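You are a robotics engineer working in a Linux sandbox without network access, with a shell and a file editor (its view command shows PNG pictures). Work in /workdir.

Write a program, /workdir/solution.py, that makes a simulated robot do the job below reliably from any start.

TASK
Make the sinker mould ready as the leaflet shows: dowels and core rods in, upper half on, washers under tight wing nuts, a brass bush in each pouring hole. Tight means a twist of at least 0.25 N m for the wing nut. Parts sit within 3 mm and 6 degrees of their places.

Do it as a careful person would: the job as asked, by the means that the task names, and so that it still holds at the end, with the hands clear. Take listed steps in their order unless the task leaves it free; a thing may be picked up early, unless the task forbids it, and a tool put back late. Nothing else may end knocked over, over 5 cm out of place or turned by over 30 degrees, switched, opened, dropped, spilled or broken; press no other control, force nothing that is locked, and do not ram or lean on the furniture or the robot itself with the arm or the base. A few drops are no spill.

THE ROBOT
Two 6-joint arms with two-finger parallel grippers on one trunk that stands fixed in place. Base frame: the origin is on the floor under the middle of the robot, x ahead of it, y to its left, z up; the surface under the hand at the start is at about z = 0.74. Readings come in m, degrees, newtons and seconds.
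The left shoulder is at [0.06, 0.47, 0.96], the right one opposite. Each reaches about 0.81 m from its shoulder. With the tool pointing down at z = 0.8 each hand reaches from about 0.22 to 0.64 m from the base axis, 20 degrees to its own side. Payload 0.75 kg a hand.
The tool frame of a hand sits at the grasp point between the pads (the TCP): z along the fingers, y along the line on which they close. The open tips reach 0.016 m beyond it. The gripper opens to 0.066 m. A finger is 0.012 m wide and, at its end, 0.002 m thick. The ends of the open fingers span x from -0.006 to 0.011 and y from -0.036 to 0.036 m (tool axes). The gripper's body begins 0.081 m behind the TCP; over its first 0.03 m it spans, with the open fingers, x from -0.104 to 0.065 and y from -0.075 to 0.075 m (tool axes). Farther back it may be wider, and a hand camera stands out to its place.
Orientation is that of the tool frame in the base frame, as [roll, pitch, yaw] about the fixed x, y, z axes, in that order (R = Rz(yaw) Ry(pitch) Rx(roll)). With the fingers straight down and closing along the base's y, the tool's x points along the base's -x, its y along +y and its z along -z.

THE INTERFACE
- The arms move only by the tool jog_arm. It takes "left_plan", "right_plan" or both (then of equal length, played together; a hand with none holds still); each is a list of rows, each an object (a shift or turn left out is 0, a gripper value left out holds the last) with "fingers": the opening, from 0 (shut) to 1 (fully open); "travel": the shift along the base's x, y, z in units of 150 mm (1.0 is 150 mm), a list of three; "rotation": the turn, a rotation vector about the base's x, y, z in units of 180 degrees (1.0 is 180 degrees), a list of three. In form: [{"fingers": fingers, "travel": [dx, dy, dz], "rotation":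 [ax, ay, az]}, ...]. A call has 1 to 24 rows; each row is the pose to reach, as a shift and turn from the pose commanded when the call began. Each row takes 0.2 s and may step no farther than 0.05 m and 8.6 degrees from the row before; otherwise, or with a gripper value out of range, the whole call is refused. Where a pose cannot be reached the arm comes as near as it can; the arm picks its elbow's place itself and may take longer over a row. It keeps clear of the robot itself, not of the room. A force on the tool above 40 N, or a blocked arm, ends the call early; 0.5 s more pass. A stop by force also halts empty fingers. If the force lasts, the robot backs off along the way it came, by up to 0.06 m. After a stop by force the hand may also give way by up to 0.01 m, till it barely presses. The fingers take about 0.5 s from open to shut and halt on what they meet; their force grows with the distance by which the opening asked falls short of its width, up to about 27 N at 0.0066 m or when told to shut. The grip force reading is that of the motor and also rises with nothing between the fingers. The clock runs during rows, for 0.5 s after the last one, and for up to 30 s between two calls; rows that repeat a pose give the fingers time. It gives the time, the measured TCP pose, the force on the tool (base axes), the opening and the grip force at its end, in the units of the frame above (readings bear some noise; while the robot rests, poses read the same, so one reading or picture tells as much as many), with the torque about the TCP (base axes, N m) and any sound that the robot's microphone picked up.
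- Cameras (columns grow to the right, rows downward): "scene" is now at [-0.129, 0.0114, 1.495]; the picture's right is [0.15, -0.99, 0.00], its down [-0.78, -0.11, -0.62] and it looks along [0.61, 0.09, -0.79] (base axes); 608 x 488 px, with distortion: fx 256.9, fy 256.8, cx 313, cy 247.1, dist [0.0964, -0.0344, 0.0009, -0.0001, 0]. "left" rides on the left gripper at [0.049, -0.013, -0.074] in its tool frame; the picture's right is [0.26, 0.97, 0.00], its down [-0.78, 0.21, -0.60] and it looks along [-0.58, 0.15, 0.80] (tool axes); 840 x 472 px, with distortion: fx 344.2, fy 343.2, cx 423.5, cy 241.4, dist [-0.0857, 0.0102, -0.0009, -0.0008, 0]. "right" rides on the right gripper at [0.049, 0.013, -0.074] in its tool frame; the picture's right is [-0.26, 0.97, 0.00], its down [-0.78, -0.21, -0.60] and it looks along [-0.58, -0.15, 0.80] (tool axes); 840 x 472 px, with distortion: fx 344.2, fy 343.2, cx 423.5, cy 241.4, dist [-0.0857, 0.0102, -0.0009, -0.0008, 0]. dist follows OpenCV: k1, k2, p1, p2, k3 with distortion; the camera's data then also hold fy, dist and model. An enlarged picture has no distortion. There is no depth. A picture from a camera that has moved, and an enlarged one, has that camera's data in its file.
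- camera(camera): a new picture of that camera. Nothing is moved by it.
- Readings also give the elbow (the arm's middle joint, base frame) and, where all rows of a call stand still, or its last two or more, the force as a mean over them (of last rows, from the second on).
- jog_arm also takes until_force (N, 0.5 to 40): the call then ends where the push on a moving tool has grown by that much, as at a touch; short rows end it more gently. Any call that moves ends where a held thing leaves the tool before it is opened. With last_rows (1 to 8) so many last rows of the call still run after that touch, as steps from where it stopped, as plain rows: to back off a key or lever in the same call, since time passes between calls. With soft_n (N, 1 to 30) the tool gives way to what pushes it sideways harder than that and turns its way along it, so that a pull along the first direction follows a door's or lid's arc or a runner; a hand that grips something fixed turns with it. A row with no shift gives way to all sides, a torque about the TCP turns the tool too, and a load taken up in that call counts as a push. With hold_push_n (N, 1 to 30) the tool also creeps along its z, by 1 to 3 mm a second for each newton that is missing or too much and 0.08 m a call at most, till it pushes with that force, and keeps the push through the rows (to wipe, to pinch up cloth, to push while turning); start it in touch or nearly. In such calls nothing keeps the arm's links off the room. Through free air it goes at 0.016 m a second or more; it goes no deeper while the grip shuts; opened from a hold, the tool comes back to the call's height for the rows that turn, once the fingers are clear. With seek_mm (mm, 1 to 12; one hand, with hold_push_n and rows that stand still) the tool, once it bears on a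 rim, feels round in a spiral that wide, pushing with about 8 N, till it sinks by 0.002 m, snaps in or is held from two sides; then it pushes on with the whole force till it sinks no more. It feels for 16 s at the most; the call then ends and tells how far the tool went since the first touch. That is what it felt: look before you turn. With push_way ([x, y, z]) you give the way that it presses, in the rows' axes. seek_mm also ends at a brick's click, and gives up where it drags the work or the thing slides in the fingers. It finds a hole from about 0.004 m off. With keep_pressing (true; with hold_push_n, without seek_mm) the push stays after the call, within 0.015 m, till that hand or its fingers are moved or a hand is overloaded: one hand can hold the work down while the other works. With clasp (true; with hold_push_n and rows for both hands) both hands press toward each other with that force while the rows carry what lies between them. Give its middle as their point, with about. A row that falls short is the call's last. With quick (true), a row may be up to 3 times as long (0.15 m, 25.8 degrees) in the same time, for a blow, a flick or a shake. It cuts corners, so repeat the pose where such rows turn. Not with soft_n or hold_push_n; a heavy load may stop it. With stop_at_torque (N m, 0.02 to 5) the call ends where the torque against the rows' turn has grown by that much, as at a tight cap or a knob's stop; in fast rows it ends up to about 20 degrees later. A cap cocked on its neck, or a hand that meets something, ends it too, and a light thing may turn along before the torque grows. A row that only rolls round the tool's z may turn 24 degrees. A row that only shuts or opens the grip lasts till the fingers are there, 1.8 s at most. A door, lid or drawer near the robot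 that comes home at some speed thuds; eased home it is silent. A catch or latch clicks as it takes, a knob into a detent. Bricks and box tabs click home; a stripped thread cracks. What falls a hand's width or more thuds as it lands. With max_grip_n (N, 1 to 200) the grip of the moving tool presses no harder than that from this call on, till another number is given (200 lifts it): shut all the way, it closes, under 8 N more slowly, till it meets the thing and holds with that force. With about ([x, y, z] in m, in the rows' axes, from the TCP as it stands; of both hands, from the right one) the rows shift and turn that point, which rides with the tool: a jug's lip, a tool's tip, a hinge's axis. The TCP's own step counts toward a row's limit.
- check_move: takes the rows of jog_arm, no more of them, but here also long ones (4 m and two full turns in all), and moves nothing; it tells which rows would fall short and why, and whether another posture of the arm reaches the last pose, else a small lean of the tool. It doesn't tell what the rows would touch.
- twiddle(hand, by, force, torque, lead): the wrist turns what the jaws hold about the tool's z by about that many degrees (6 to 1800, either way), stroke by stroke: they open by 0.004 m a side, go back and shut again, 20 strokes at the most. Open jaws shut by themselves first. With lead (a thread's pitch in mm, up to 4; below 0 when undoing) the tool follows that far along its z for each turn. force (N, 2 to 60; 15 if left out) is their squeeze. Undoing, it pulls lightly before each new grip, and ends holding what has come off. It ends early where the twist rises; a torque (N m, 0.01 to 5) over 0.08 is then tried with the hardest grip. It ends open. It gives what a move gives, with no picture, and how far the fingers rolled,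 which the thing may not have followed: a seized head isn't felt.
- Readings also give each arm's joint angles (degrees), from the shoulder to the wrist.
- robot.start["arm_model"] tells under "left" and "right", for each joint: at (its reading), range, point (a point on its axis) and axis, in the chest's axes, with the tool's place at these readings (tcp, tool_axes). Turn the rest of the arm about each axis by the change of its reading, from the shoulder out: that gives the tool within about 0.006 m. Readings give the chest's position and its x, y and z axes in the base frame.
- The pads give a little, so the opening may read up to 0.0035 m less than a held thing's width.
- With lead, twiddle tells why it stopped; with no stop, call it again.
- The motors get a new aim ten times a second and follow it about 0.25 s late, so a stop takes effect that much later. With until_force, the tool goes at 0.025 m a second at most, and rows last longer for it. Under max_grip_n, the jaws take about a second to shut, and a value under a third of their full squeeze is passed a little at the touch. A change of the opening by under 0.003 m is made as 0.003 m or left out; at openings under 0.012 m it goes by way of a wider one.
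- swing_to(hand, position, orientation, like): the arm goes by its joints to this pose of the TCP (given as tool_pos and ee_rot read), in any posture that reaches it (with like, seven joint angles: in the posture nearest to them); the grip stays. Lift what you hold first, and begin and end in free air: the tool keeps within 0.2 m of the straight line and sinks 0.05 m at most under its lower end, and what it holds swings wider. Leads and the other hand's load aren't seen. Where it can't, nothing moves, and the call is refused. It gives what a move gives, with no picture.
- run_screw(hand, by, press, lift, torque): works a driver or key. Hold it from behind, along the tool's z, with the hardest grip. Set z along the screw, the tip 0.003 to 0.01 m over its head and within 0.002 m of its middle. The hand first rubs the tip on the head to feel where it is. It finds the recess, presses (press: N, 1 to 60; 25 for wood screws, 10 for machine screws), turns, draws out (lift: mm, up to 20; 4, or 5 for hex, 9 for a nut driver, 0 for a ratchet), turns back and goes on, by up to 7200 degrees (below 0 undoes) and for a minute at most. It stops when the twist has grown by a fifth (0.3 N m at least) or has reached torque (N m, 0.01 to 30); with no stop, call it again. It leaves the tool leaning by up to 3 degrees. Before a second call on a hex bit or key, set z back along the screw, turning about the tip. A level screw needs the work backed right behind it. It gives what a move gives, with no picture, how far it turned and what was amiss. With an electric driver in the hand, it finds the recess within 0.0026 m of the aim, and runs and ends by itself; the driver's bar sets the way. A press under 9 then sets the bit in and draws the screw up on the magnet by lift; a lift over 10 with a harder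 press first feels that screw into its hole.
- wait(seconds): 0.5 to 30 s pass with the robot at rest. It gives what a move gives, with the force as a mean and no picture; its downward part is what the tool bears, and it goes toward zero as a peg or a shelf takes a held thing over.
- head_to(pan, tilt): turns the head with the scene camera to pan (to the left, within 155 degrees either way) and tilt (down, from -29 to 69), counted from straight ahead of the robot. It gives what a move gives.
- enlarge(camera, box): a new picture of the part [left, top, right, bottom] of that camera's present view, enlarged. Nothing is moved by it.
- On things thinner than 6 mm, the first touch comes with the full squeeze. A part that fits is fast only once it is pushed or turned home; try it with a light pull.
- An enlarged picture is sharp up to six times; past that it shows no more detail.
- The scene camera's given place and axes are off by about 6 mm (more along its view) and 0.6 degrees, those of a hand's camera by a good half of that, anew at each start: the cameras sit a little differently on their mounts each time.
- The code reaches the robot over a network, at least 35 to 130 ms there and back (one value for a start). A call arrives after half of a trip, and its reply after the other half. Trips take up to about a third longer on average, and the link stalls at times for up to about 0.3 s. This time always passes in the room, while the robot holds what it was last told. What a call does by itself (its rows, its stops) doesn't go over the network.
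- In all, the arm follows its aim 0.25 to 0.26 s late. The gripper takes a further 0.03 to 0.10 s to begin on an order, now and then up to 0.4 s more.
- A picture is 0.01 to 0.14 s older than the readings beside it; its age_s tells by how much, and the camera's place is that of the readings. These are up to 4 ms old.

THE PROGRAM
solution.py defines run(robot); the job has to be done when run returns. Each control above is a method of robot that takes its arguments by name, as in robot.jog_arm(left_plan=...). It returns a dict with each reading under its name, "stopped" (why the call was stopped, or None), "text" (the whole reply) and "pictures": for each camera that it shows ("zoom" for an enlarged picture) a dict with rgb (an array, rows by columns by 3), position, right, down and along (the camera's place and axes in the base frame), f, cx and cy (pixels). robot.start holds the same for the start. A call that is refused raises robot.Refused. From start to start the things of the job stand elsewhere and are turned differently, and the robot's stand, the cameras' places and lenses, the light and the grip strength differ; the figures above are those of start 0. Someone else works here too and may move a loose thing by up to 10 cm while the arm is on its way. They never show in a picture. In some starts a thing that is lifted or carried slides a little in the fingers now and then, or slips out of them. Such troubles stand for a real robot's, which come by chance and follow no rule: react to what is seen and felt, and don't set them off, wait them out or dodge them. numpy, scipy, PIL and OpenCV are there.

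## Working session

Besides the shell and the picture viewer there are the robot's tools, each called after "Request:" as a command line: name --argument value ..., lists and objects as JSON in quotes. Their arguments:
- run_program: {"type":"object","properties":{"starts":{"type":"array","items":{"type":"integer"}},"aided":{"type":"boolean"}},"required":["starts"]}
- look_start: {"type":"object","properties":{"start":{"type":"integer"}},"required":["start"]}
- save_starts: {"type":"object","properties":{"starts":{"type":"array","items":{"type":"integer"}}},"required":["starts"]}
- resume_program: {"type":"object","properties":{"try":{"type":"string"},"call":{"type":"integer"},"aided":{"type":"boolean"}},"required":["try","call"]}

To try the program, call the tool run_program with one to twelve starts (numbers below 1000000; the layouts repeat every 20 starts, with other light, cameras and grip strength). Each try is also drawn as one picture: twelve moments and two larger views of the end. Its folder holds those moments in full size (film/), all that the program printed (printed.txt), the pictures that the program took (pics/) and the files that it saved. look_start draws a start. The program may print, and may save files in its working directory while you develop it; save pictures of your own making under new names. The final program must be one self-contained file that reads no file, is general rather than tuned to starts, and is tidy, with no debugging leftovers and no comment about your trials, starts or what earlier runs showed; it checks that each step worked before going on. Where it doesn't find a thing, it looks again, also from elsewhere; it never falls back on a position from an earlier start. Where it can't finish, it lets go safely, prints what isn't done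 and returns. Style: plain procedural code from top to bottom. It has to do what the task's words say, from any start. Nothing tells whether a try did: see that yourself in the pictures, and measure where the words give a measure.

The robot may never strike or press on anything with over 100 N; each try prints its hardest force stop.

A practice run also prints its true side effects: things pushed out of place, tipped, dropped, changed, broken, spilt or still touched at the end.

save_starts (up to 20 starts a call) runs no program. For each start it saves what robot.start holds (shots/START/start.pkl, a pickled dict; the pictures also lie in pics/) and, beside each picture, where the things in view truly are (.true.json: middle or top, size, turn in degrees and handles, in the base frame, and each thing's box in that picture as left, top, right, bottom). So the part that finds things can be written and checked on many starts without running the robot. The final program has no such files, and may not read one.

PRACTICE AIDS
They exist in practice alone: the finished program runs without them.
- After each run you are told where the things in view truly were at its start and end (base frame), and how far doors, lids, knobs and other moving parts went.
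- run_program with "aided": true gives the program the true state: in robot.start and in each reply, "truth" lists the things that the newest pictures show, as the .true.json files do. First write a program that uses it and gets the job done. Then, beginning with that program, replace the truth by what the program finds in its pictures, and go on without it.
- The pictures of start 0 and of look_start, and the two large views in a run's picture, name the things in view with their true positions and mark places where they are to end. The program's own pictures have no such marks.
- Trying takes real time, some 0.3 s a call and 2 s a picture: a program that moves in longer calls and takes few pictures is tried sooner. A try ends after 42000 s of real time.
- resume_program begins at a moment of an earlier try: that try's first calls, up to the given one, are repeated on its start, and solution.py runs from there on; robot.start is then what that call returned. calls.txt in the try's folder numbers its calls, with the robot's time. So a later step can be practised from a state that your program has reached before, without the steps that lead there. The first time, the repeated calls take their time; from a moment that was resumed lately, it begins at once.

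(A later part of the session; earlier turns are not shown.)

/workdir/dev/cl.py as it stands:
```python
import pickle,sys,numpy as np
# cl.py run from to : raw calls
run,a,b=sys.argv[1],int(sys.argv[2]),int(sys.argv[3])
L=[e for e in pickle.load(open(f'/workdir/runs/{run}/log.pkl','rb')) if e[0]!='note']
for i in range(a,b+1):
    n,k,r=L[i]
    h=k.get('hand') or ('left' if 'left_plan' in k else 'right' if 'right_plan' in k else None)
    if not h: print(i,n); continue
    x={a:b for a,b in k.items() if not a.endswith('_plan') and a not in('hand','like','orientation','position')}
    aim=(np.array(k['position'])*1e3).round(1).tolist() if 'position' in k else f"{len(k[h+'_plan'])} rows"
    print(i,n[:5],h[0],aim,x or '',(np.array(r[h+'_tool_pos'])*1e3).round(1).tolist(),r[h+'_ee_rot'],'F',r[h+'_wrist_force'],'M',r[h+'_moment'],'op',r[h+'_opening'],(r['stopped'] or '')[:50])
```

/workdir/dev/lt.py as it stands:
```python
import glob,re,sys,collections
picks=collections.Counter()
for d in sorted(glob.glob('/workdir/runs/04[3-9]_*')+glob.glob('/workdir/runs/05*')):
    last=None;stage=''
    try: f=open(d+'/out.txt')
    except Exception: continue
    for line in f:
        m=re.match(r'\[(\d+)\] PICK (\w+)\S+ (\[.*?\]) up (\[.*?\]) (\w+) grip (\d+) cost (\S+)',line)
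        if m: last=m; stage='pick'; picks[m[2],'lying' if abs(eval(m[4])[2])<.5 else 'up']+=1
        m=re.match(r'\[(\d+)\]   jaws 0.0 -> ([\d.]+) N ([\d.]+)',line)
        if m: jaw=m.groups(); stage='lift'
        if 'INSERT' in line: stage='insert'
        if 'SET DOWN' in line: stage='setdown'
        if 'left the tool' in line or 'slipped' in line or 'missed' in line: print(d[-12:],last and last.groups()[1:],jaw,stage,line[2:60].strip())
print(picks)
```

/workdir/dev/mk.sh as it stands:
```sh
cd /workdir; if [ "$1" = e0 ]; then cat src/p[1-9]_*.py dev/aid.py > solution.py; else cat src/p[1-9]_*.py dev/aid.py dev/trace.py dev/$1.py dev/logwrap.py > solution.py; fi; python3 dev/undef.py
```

```bash
cd /workdir; cat src/p5_find.py
```

```text
# ---------------------------------------------------------------- finding things

# Hues as the logarithms of red and blue over green, counted from the bench's own green.
COLOURS = ("bench", "wood", "dim", "grey", "dark", "orange", "brass", "gaudy", "taken")
BENCH, WOOD, DIM, GREY, DARK, ORANGE, BRASS, GAUDY, TAKEN = range(len(COLOURS))
HUES = {"bench": [(0, 0)], "wood": [(0.38, -0.18), (0.43, -0.28)], "grey": [(0.13, 0.07), (0.22, 0.11)],
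        "orange": [(0.6, -0.4), (0.72, -0.65)], "brass": [(0.3, -0.7), (0.47, -0.68), (0.6, -1), (0.7, -1.5)],
        "gaudy": [(1.2, 0), (-0.4, 0.7)]}
# How well each colour of a pixel speaks for a face of the given colour. Dim is shadow, or metal that mirrors the ground.
LIKENESS = {"wood": (-1, 1, 0, -0.3, -0.2, 0, 0, 0, 0),
            "grey": (-1, -0.6, 0.25, 1, 0.3, -1, -1, 0, -0.5),
            "dark": (-1, -1, 0.35, 0.1, 1, -1, -1, -1, -0.5),
            "orange": (-1, -0.7, -0.5, -1, -0.5, 1, -0.3, 0, -0.5),
            "brass": (-1, -0.8, -0.4, -1, -0.2, -0.2, 1, -1, -0.5),
            "red": (0, 0, 0, -3, 0, 0, 0, 8, 0)}
# The ways a thing may lie, as its turn about x in degrees.
RESTS = {"rod": (90,), "bush": (0, 180, 90, 50, 115), "dowel": (0, 90), "nut": (90, 120, 150, 180, 0)}
# The solids of a fitting on which a part may lie.
FLOORS = {"nut board": (0,), "rod board": (0,), "base": (0, 1, 2), "mould": (0, 1, -2)}


def colours_of(job, view):
    """The index in COLOURS of each pixel."""
    if view.colours is None:
        logs = np.log(view.smooth + 4)
        if view.camera not in job.green:
            few = logs[::8, ::8].reshape(-1, 3)
            few = few[few[:, 1] > 3.7]
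            redness = few[:, 0] - few[:, 1]
            job.green[view.camera] = np.median(few[redness < np.percentile(redness, 8) + 0.06], 0)
        logs -= job.green[view.camera]
        red, blue = logs[..., 0] - logs[..., 1], logs[..., 2] - logs[..., 1]
        nearest, view.colours = np.full(red.shape, np.inf, np.float32), np.zeros(red.shape, np.uint8)
        for name, hues in HUES.items():
            for r, b in hues:
                distance = (red - r) ** 2 + (blue - b) ** 2
                view.colours[distance < nearest] = COLOURS.index(name)
                nearest = np.minimum(nearest, distance)
        stride = 4 if view.camera == "scene" else 8
        few = cv2.medianBlur(view.smooth[::stride, ::stride, 1].astype(np.uint8), 17)
        shade = np.log((view.smooth[..., 1] + 4) / (cv2.resize(few, tuple(view.size)) + np.float32(4)))
        ground, level = view.colours <= WOOD, logs[..., 1]
        view.colours[ground & (shade < -0.28)] = DIM
        view.colours[ground & (shade < -0.7) & (level < -0.7) | (view.colours == GREY) & (level < -0.45)] = DARK
    return view.colours


def paint(canvas, pixels, value):
    cv2.fillConvexPoly(canvas, cv2.convexHull(np.round(pixels * 16).astype(np.int32)), value, shift=4)


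def blank(view, canvas, form, T, value):
    """Paints over a form in a picture of the view's size."""
    for solid in form.solids:
        pixels, depth = project(view, apply(T, solid["corners"]))
        if depth.min() > 0.005:
            paint(canvas, pixels, value)


def faces_of(form):
    return list(dict.fromkeys(solid["colour"] for solid in form.solids if solid["colour"]))


def silhouette(view, form, T, stride):
    """A mask for each of the form's colours and one for a ring round it, and their corner in the thinned picture."""
    pixels = project(view, apply(T, form.corners))[0] / stride
    corner = np.floor(pixels.min(0)).astype(int) - 4
    canvas = np.zeros(np.ceil(pixels.max(0) - corner + 5).astype(int)[::-1], np.uint8)
    faces = faces_of(form)
    for solid in form.solids:
        if solid["colour"]:
            paint(canvas, project(view, apply(T, solid["corners"]))[0] / stride - corner, faces.index(solid["colour"]) + 1)
    ring = cv2.dilate(canvas, np.ones((9, 9))) > cv2.dilate(canvas, np.ones((3, 3))) * 9
    return np.dstack([canvas == i + 1 for i in range(len(faces))] + [ring]).astype(np.float32), corner


def likeness_table(form):
    """For each colour of a pixel, what it counts in each mask of a silhouette."""
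    rows = [LIKENESS[face] for face in faces_of(form)]
    return np.array(rows + [-1.0 * (np.array(rows[0]) == 1)], np.float32).T


def cut(image, corner, size, fill):
    return cv2.warpAffine(image, np.c_[np.eye(2), -corner], tuple(size), flags=cv2.INTER_NEAREST, borderValue=fill)


def colour_match(job, view, form, T, blockers):
    """How well the colours of what is in sight of a form are right, from -1 to 1."""
    if project(view, apply(T, form.corners))[1].min() < 0.02:
        return 0
    masks, corner = silhouette(view, form, T, 1)
    size = np.array(masks.shape[1::-1])
    window = Record(T=view.T, f=view.f, centre=view.centre - corner)
    patch = cut(colours_of(job, view), corner, size, 255)
    for other, place, _ in blockers:
        if other in (FORMS["finger -"], FORMS["finger +"]):
            blank(window, patch, other, place, 255)
    seen = patch < 255
    return (masks[seen][:, :-1] * likeness_table(form)[patch[seen], :-1]).sum() / (masks[seen][:, :-1].sum() + 20)


def wrong_way_up(job, view, thing, T):
    """Whether a close view belies which end of a bush is which.

    One that lies shows brass where its spigot is. Of one that stands, the funnel is darker than its rim, and the
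    shoulder is not.
    """
    if thing.kind != "bush" or thing.hand or view.camera == "scene":
        return False
    facing = unit(view.T[:3, 3] - T[:3, 3]) @ T[:3, 2]
    if abs(T[2, 2]) < 0.7:
        ends = np.array([np.outer(np.linspace(*span, 9), EZ) for span in ((-10.5, -7), (14.8, 18.3))]) * MM
        spigot, beyond = (sample(colours_of(job, view), project(view, apply(T, ends))[0].round()) == BRASS).mean(1)
        return abs(facing) < 0.65 and beyond > spigot + 0.5
    rings = np.array([oval(0, 0, 11.2 if facing > 0 else -3.4, radius) for radius in (8, 10.2)]) * MM
    inside, rim = np.median(sample(view.smooth, project(view, apply(T, rings))[0])[..., 1], 1)
    return abs(facing) > 0.7 and (inside < 0.8 * rim) != (facing > 0)


def unexplained(job, view, thing):
    """A mask of the pixels of a hand's view that are neither on the lettering nor on the outline of another thing."""
    mask, place, thing.T = np.ones(view.size[::-1], np.float32), thing.T, None
    if job.base.kind == "mould":
        blank(view, mask, FORMS["lettering"], job.base.T, 0)
    for other in known(job) + fingers_of(job, view.camera):
        _, _, pixels, normals = outline(view, FORMS[other.kind], place_of(job, other), blockers_for(job, view, other))
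        for pixel, along in zip(pixels, 9 * normals[:, ::-1] * [1, -1]):
            cv2.line(mask, np.int32(pixel - along), np.int32(pixel + along), 0, 5)
    thing.T = place
    return mask


def own_support(view, mask, form, T, blockers):
    """The share of a form's outline within a mask that lies on edges; what is hidden of it counts a little against it."""
    trust, _, pixels, normals = outline(view, form, T, blockers)
    own = trust * sample(mask, pixels[None])[0]
    return own @ nearest_edges(view, pixels, normals, 1.2)[1] / (0.7 * own.sum() + 0.3 * outline(view, form, T, [])[0].sum())


def borne_out(job, view, thing, found, blockers):
    """Whether a fit is to be believed.

    Where the edges leave that open, the colour decides for a part far away, and for a nut, which is as grey as the
    mould under it, the edges that nothing else explains. The upper half has to fit well, since much of its outline
    also fits one hole farther on.
    """
    form = FORMS[thing.kind]
    if not 0.42 < found.support < 0.62 or thing.kind not in PARTS or thing.kind in LARGE:
        return found.support > (0.68 if thing.kind == "upper" else 0.42)
    if view.camera == "scene":
        return colour_match(job, view, form, found.T, blockers) > 0.2
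    return (thing.kind == "nut" and not thing.hand and lies_on_mould(job, thing)
            and own_support(view, unexplained(job, view, thing), form, found.T, blockers) > 0.42)


def point_at(view, pixel, height):
    """The point of a pixel's ray at the given height."""
    ray = view.T[:3, :3] @ np.r_[(pixel - view.centre) / view.f, 1]
    return view.T[:3, 3] + ray * (height - view.T[2, 3]) / min(ray[2], -0.05)


def floor_under(job, point_over):
    """The height of the bench, a board or a step of the mould under a point, which may depend on that height."""
    floor = TABLE
    for thing in known(job, *FITTINGS):
        for index in FLOORS[thing.kind]:
            corners = FORMS[thing.kind].solids[index]["corners"]
            low, high = corners.min(0), corners.max(0)
            local = (point_over(TABLE + high[2]) - thing.T[:3, 3]) @ thing.T[:3, :2]
            if (local > low[:2]).all() and (local < high[:2]).all():
                floor = max(floor, TABLE + high[2])
    return floor


def lies_on_mould(job, thing):
    return job.base.T is not None and (np.abs(apply(inverse(job.base.T), thing.T[:3, 3])[:2]) < (0.135, 0.06)).all()


def keep_above_ground(job, thing):
    """A small part shows its distance badly; one that is seen sunk into the bench or a board is taken to rest on it."""
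    points = apply(thing.T, FORMS[thing.kind].point)
    lowest = points[points[:, 2].argmin()]
    sunk = min(floor_under(job, lambda _: point) for point in (lowest, thing.T[:3, 3])) - lowest[2]
    if sunk > MM and not lies_on_mould(job, thing):
        rise = lever(thing.T[:3, 3], lowest)[2] / (0.5 * MM)
        learn(job, np.eye(len(job.P))[thing.slot], job.P[thing.slot, thing.slot], np.outer(rise, rise), rise * sunk / (0.5 * MM))


def settle(job, nut):
    """A nut shows its distance badly; one that is seen about standing or lying on the ground is taken to do so."""
    up, slot = nut.T[:3, 2], np.eye(len(job.P))[nut.slot]
    stands = up[2] > 0.7
    rest = pose(nut.T[:3, 3], turn(np.cross(up, EZ if stands else unit(up * [1, 1, 0]))) @ nut.T[:3, :3])
    rest[2, 3] = floor_under(job, lambda _: nut.T[:3, 3]) + (10 if stands else 7.8) * MM
    d, tilting = gap(rest, nut.T), unit(np.cross(up, EZ))
    if abs(d[2]) < 4 * MM and np.linalg.norm(d[3:]) < 10 * DEG:
        H = np.diag([0, 0, 1 / (0.3 * MM) ** 2, 0, 0, 0])
        H[3:, 3:] = (np.diag([1, 1, 0]) if stands else np.outer(tilting, tilting)) / DEG ** 2
        learn(job, slot, job.P[nut.slot, nut.slot], H, H @ d)


def standing(job, view, kind, pixel, R):
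    """The pose with the turn R and its origin on the ray of a pixel at which a thing stands on what is under it."""
    height = -(FORMS[kind].corners @ R[2]).min()
    floor = TABLE if kind in FITTINGS else floor_under(job, lambda level: point_at(view, pixel, level + height))
    return pose(point_at(view, pixel, floor + height), R)


def rests_of(kind, most, leans=()):
    """The turns in which a thing may lie or lean, with up to so many headings for each way."""
    return [(spin(2, yaw) @ spin(0, rest * DEG))[:3, :3] for rest in RESTS.get(kind, (0,)) + leans
            for yaw in np.linspace(0, 2 * np.pi, 1 if kind in ROUND and rest % 180 == 0 else most, endpoint=False)]


def guesses(job, view, colours, kind, pixel):
    """The poses near a pixel that explain the colours best, each unlike the others, with their scores."""
    form, table = FORMS[kind], likeness_table(FORMS[kind])
    radius = form.radius * view.f / project(view, point_at(view, pixel, TABLE + 0.02))[1]
    stride = max(1, round(radius / 28))
    at, found = np.round(pixel / stride).astype(int), []
    colours = np.ascontiguousarray(colours[::stride, ::stride])
    for R in rests_of(kind, min(72, int(1600 * form.radius))):
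        masks, corner = silhouette(view, form, standing(job, view, kind, pixel, R), stride)
        size = np.array(masks.shape[1::-1])
        scores = cv2.matchTemplate(table[cut(colours, at - size + 1, 2 * size - 1, TAKEN)], masks, cv2.TM_CCORR)
        _, score, _, shift = cv2.minMaxLoc(scores * masks[::-1, ::-1].max(-1))
        T = standing(job, view, kind, pixel + (at - size + 1 + shift - corner) * stride, R)
        found.append((score, score / masks[..., :-1].sum(), T))
    kept = []
    found.sort(key=lambda guess: -guess[0])
    for score, share, T in found:
        if share > 0.15 and score > 0.6 * found[0][0]:
            if all(np.linalg.norm(gap(T, other)[3:]) > 0.6 for _, other in kept):
                kept.append((score, T))
    return [(score / kept[0][0], T) for score, T in kept[:5 if view.camera == "scene" else 12]]


def first_doubt(view, kind, T):
    """What is open about a guess: mostly how high along its ray it lies and how it leans."""
    if kind in FITTINGS:
        return doubt(np.array([6, 6, 0.01]), np.array([0.01, 0.01, 3]))
    ray = unit(T[:3, 3] - view.T[:3, 3])
    spread = doubt(*{"upper": (4, np.array([5, 5, 3])), "rod": (2, np.array([12, 12, 5]))}.get(kind, (1.5, 8)))
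    spread[:3, :3] += np.outer(ray, ray) * (6 * MM) ** 2
    if kind == "rod":
        spread = lever(apply(T, [0, 0, -29 * MM]), T[:3, 3]) @ spread @ lever(apply(T, [0, 0, -29 * MM]), T[:3, 3]).T
    return spread


def fitted_guesses(job, view, colours, thing, pixel):
    """The fits of a thing near a pixel."""
    form, blockers, fits = FORMS[thing.kind], blockers_for(job, view, thing), []
    for share, T in guesses(job, view, colours, thing.kind, pixel):
        spread = first_doubt(view, thing.kind, T)
        found = fit(view, form, T, spread, blockers)
        if found:
            found.match = colour_match(job, view, form, found.T, blockers)
            found.worth = found.support + 0.5 * share + 0.3 * found.match - 0.005 * found.d @ np.linalg.solve(spread, found.d)
            found.ground = ground_share(view, colours, form, found.T)
            found.kind, found.guess, found.spread = thing.kind, T, spread
            fits.append(found)
    return sorted(fits, key=lambda found: -found.worth)


def take_guess(job, view, thing, found):
    """Enters a fresh find in the filter, tied to the camera that saw it."""
    thing.T = found.guess
    sway = -relative_sway(job, view, thing)
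    sway[:, thing.slot] = sway[[2, 3, 4] if thing.kind in FITTINGS else [2]] = 0
    believe(job, thing, found.guess, found.spread, sway=sway)
    sight(job, view, thing, found.d, least=0.4)
    carry_along(job)


def free_colours(job, view, besides=None):
    """The colours of a view with the fingers and the known things but the boards painted over.

    Orange and brass stay on the mould, which has neither.
    """
    colours = colours_of(job, view).copy()
    small, large = np.zeros((2, *colours.shape), np.uint8)
    for thing in known(job) + (fingers_of(job, view.camera) if view.camera in HANDS else []):
        if thing is not besides and thing.kind not in BOARDS and (not thing.hand or thing.hand == view.camera):
            blank(view, large if thing.kind in LARGE else small, FORMS[thing.kind], place_of(job, thing), 1)
    large[(colours == ORANGE) | (colours == BRASS)] = 0
    colours[cv2.dilate(small | large, np.ones((3, 3))) > 0] = TAKEN
    return colours


def blobs(job, view, colours, kind, count):
    """The pixels where the colour of a kind stands out most from bench and boards, at about its size."""
    form = FORMS[kind]
    size = min(form.solids[0]["radius"], np.sort(np.ptp(form.solids[0]["corners"], axis=0))[1] * 0.8)
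    size *= 0.6 * view.f / project(view, point_at(view, view.size / 2, TABLE))[1]
    stride = max(1, int(size / 3))

    def mean(image, width):
        small = cv2.blur(image.astype(np.float32), (stride, stride))[::stride, ::stride]
        return cv2.GaussianBlur(small, (0, 0), width * size / stride)

    key = np.maximum(likeness_table(form)[:, :2 if kind == job.base.kind else 1].max(1), 0)[colours]
    level = mean(key, 1) - mean(key, 2.5)
    ground = mean(colours <= DIM, 2.5) / (mean(colours != TAKEN, 2.5) - mean(key == 1, 2.5) * (kind in ("rod", "upper")) + 0.01)
    peaks = np.argwhere((level == cv2.dilate(level, np.ones((7, 7)))) & (level > 0.06) & (ground > (0.65 if kind == "rod" else 0.45)))
    pixels = []
    for peak in peaks[np.argsort(-level[tuple(peaks.T)])]:
        pixel = peak[::-1] * float(stride)
        x, y, _ = point_at(view, pixel, TABLE + 0.01)
        if job.front - 0.005 < x < 0.74 and abs(y) < 0.68 and all(np.linalg.norm(pixel - other) > (3.5 if kind == "rod" else 2) * size for other in pixels):
            pixels.append(pixel)
    return pixels[:count]


def ground_share(view, colours, form, T):
    """The share of bench and board in the picture just round a form."""
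    masks, corner = silhouette(view, form, T, 2)
    patch = cut(colours[::2, ::2], corner, masks.shape[1::-1], TAKEN)[masks[..., -1] > 0]
    return ((patch <= DIM).sum() + 10) / ((patch != TAKEN).sum() + 10)


def convincing(found):
    return found.support > 0.45 and found.match > 0.25 and found.ground > 0.5


def discover(job, view):
    """Finds in a view the things whose place is not known, large ones first."""
    for kinds in ((job.base.kind,), BOARDS, ("upper",), ("rod", "bush"), ("washer", "nut", "dowel")):
        wanted = {kind: missing(job, kind) for kind in kinds if missing(job, kind)}
        if not wanted:
            continue
        aim_view(job, view)
        colours = free_colours(job, view)
        fits = [found for kind, things in wanted.items()
                for pixel in blobs(job, view, colours, kind, len(things) + (2 if kind in FITTINGS else 7))
                for found in fitted_guesses(job, view, colours, things[0], pixel)[:1]]
        for found in sorted(fits, key=lambda found: -found.support - 0.3 * found.match):
            taken = [thing.T[:3, 3] for thing in known(job, *kinds) if not thing.hand]
            taken += [point for kind, point in job.mistakes if kind == found.kind]
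            alone = all(np.linalg.norm(found.T[:3, 3] - point) > (0.1 if found.kind in FITTINGS else 0.015) for point in taken)
            if wanted[found.kind] and alone and convincing(found):
                take_guess(job, view, wanted[found.kind].pop(), found)


def second_opinion(job, view, thing, found):
    """How well the scene camera's last view bears out a fit from another view."""
    ray, spread = unit(found.T[:3, 3] - view.T[:3, 3]), doubt(1, 3)
    spread[:3, :3] += np.outer(ray, ray) * (3 * MM) ** 2
    aim_view(job, job.scene)
    blockers = blockers_for(job, job.scene, thing)
    other = fit(job.scene, FORMS[thing.kind], found.T, spread, blockers)
    return other.support + 0.5 * colour_match(job, job.scene, FORMS[thing.kind], other.T, blockers) if other else 0.6


def unrest(job, heights, thing, T):
    """How many millimetres a part at T would be off resting on the ground, with a tenth for each degree of an odd lean."""
    points = apply(T, FORMS[thing.kind].point)
    sunk = floor_under(job, lambda _: points[points[:, 2].argmin()]) - points[:, 2].min()
    afloat = (points[:, 2] - heights[cells_of(points)]).min()
    lean = np.abs(angle_between(T[:3, 2], EZ) / DEG - np.array([0, 90, 180] + [120] * (thing.kind == "nut"))).min()
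    return np.clip(max(sunk, afloat) / MM - 2, 0, 6) + 0.1 * np.clip(lean - 8, 0, 15)


def guesses_by_edges(job, view, mask, thing):
    """The poses within some centimetres of a part's believed place that lay its outline best on the edges in a mask."""
    edge_maps(view, 1)
    maps = edge_maps(Record(edges={0: view.edges[0] * cv2.pyrDown(mask)[..., None] ** 4}), 4)
    shifts, found = np.array(list(product(np.arange(-12, 13, 3) * MM, repeat=2))), []
    spots = thing.T[:3, 3] + np.array(list(product((-0.024, 0, 0.024), (-0.024, 0, 0.024), [0])))
    for pixel, R in product(project(view, spots)[0], rests_of(thing.kind, 24, (30, 65) if thing.kind == "washer" else ())):
        T = standing(job, view, thing.kind, pixel, R)
        trust, points, pixels, normals = outline(view, FORMS[thing.kind], T, [])
        if within(view, pixel, 40) and trust.sum() > 20:
            moves = pixel_slopes(view, points, T[:3, 3])[..., :2]
            scores = edge_score(maps, pixels + np.tensordot(shifts, moves, (1, 2)), normals, trust)
            found.append((scores.max(), standing(job, view, thing.kind, pixel + moves.mean(0) @ shifts[scores.argmax()], R)))
    return [T for _, T in sorted(found, key=lambda guess: -guess[0])[:40]]


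def fits_by_edges(job, view, thing):
    """The fits of a part that explain edges which nothing else does; on the mould, its colour does not stand out."""
    form, blockers, mask, fits = FORMS[thing.kind], blockers_for(job, view, thing), unexplained(job, view, thing), []
    for T in guesses_by_edges(job, view, mask, thing):
        spread = doubt(np.array([2, 2, 1.5]), np.array([4, 4, 8]))
        found = fit(view, form, T, spread, blockers)
        if found:
            share = own_support(view, mask, form, found.T, blockers)
            found.worth, found.guess, found.spread = 0.4 + 2 * share, T, spread
            fits += [found] * int(share > (0.53 if thing.kind == "nut" else 0.62))
    return fits


def identify(job, view, thing):
    """Settles from a close view how a part lies at or near its believed place; tells whether it is there."""
    aim_view(job, view)
    colours, place = free_colours(job, view, thing), thing.T[:3, 3]
    pixels = [project(view, place)[0]] + blobs(job, view, colours, thing.kind, 2)
    fits = [found for pixel in pixels if np.linalg.norm(point_at(view, pixel, place[2]) - place) < 0.06
            for found in fitted_guesses(job, view, colours, thing, pixel) if convincing(found) and found.support > 0.55]
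    if lies_on_mould(job, thing) and thing.kind not in ("rod", "bush"):
        fits += fits_by_edges(job, view, thing)
    heights = room_of(job, thing).tips
    for found in fits:
        found.worth -= 3 * np.linalg.norm(found.T[:3, 3] - place) + 0.05 * unrest(job, heights, thing, found.T)
        found.worth -= 0.3 * wrong_way_up(job, view, thing, found.T)
        found.worth += 0.6 * second_opinion(job, view, thing, found) if thing.surveyed else 0
    if fits:
        take_guess(job, view, thing, max(fits, key=lambda found: found.worth))
        if thing.surveyed:
            sight(job, job.scene, thing)
        keep_above_ground(job, thing)
    return bool(fits)


def scene_picture(job, point):
    """The sharpest picture that the scene camera gives round a point."""
    middle = project(job.wide, np.array(point))[0]
    return job.robot.enlarge(camera="scene", box=[*(middle - (51, 41)), *(middle + (51, 41))])["pictures"]["zoom"]


def glance(job, point):
    """The scene camera's view of a point with the hands where they are."""
    view = make_view(scene_picture(job, point), "scene")
    for hand in HANDS:
        view.screens.append((FORMS["gripper"], tool_of(job, hand), 0))
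        view.screens += [(FORMS[finger.kind], place_of(job, finger), 2 * MM) for finger in fingers_of(job, hand)]
    return view


def scene_view(job):
    """Joins enlarged pictures of the scene camera into one sharp view of the whole bench."""
    plain = job.robot.camera(camera="scene")["pictures"]["scene"]
    wide = job.wide = Record(T=camera_pose(plain), f=plain["f"], centre=np.array([plain["cx"], plain["cy"]]))
    tiles = [scene_picture(job, (x, y, TABLE)) for x in (0.37, 0.6) for y in (0.52, 0.26, 0, -0.26, -0.52)]
    f = tiles[-1]["f"]
    frame = project(wide, np.array([(0.21, 0.7, TABLE), (0.21, -0.7, TABLE), (0.85, 0, TABLE)]))[0]
    frame = (frame - wide.centre) * f / wide.f
    centre = -frame.min(0)
    image = np.zeros((*np.ptp(frame, axis=0).astype(int)[::-1], 3), np.uint8)
    for tile in [plain] + tiles:
        k = f / tile["f"]
        warp = np.c_[k * np.eye(2), centre - k * np.array([tile["cx"], tile["cy"]])]
        cv2.warpAffine(tile["rgb"], warp, image.shape[1::-1], image, cv2.INTER_LINEAR, cv2.BORDER_TRANSPARENT)
    return make_view(dict(plain, rgb=image, f=f, cx=centre[0], cy=centre[1]), "scene")
```

```bash
cd /workdir; rm -rf src_bak47; cp -r src src_bak47; bash dev/mk.sh e6; rm -rf runs/0[0-3]*/pics runs/04[0-2]*/pics; df -h /workdir | tail -1
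```

```text
/dev/vda        252G   16G   66G  19% /
```

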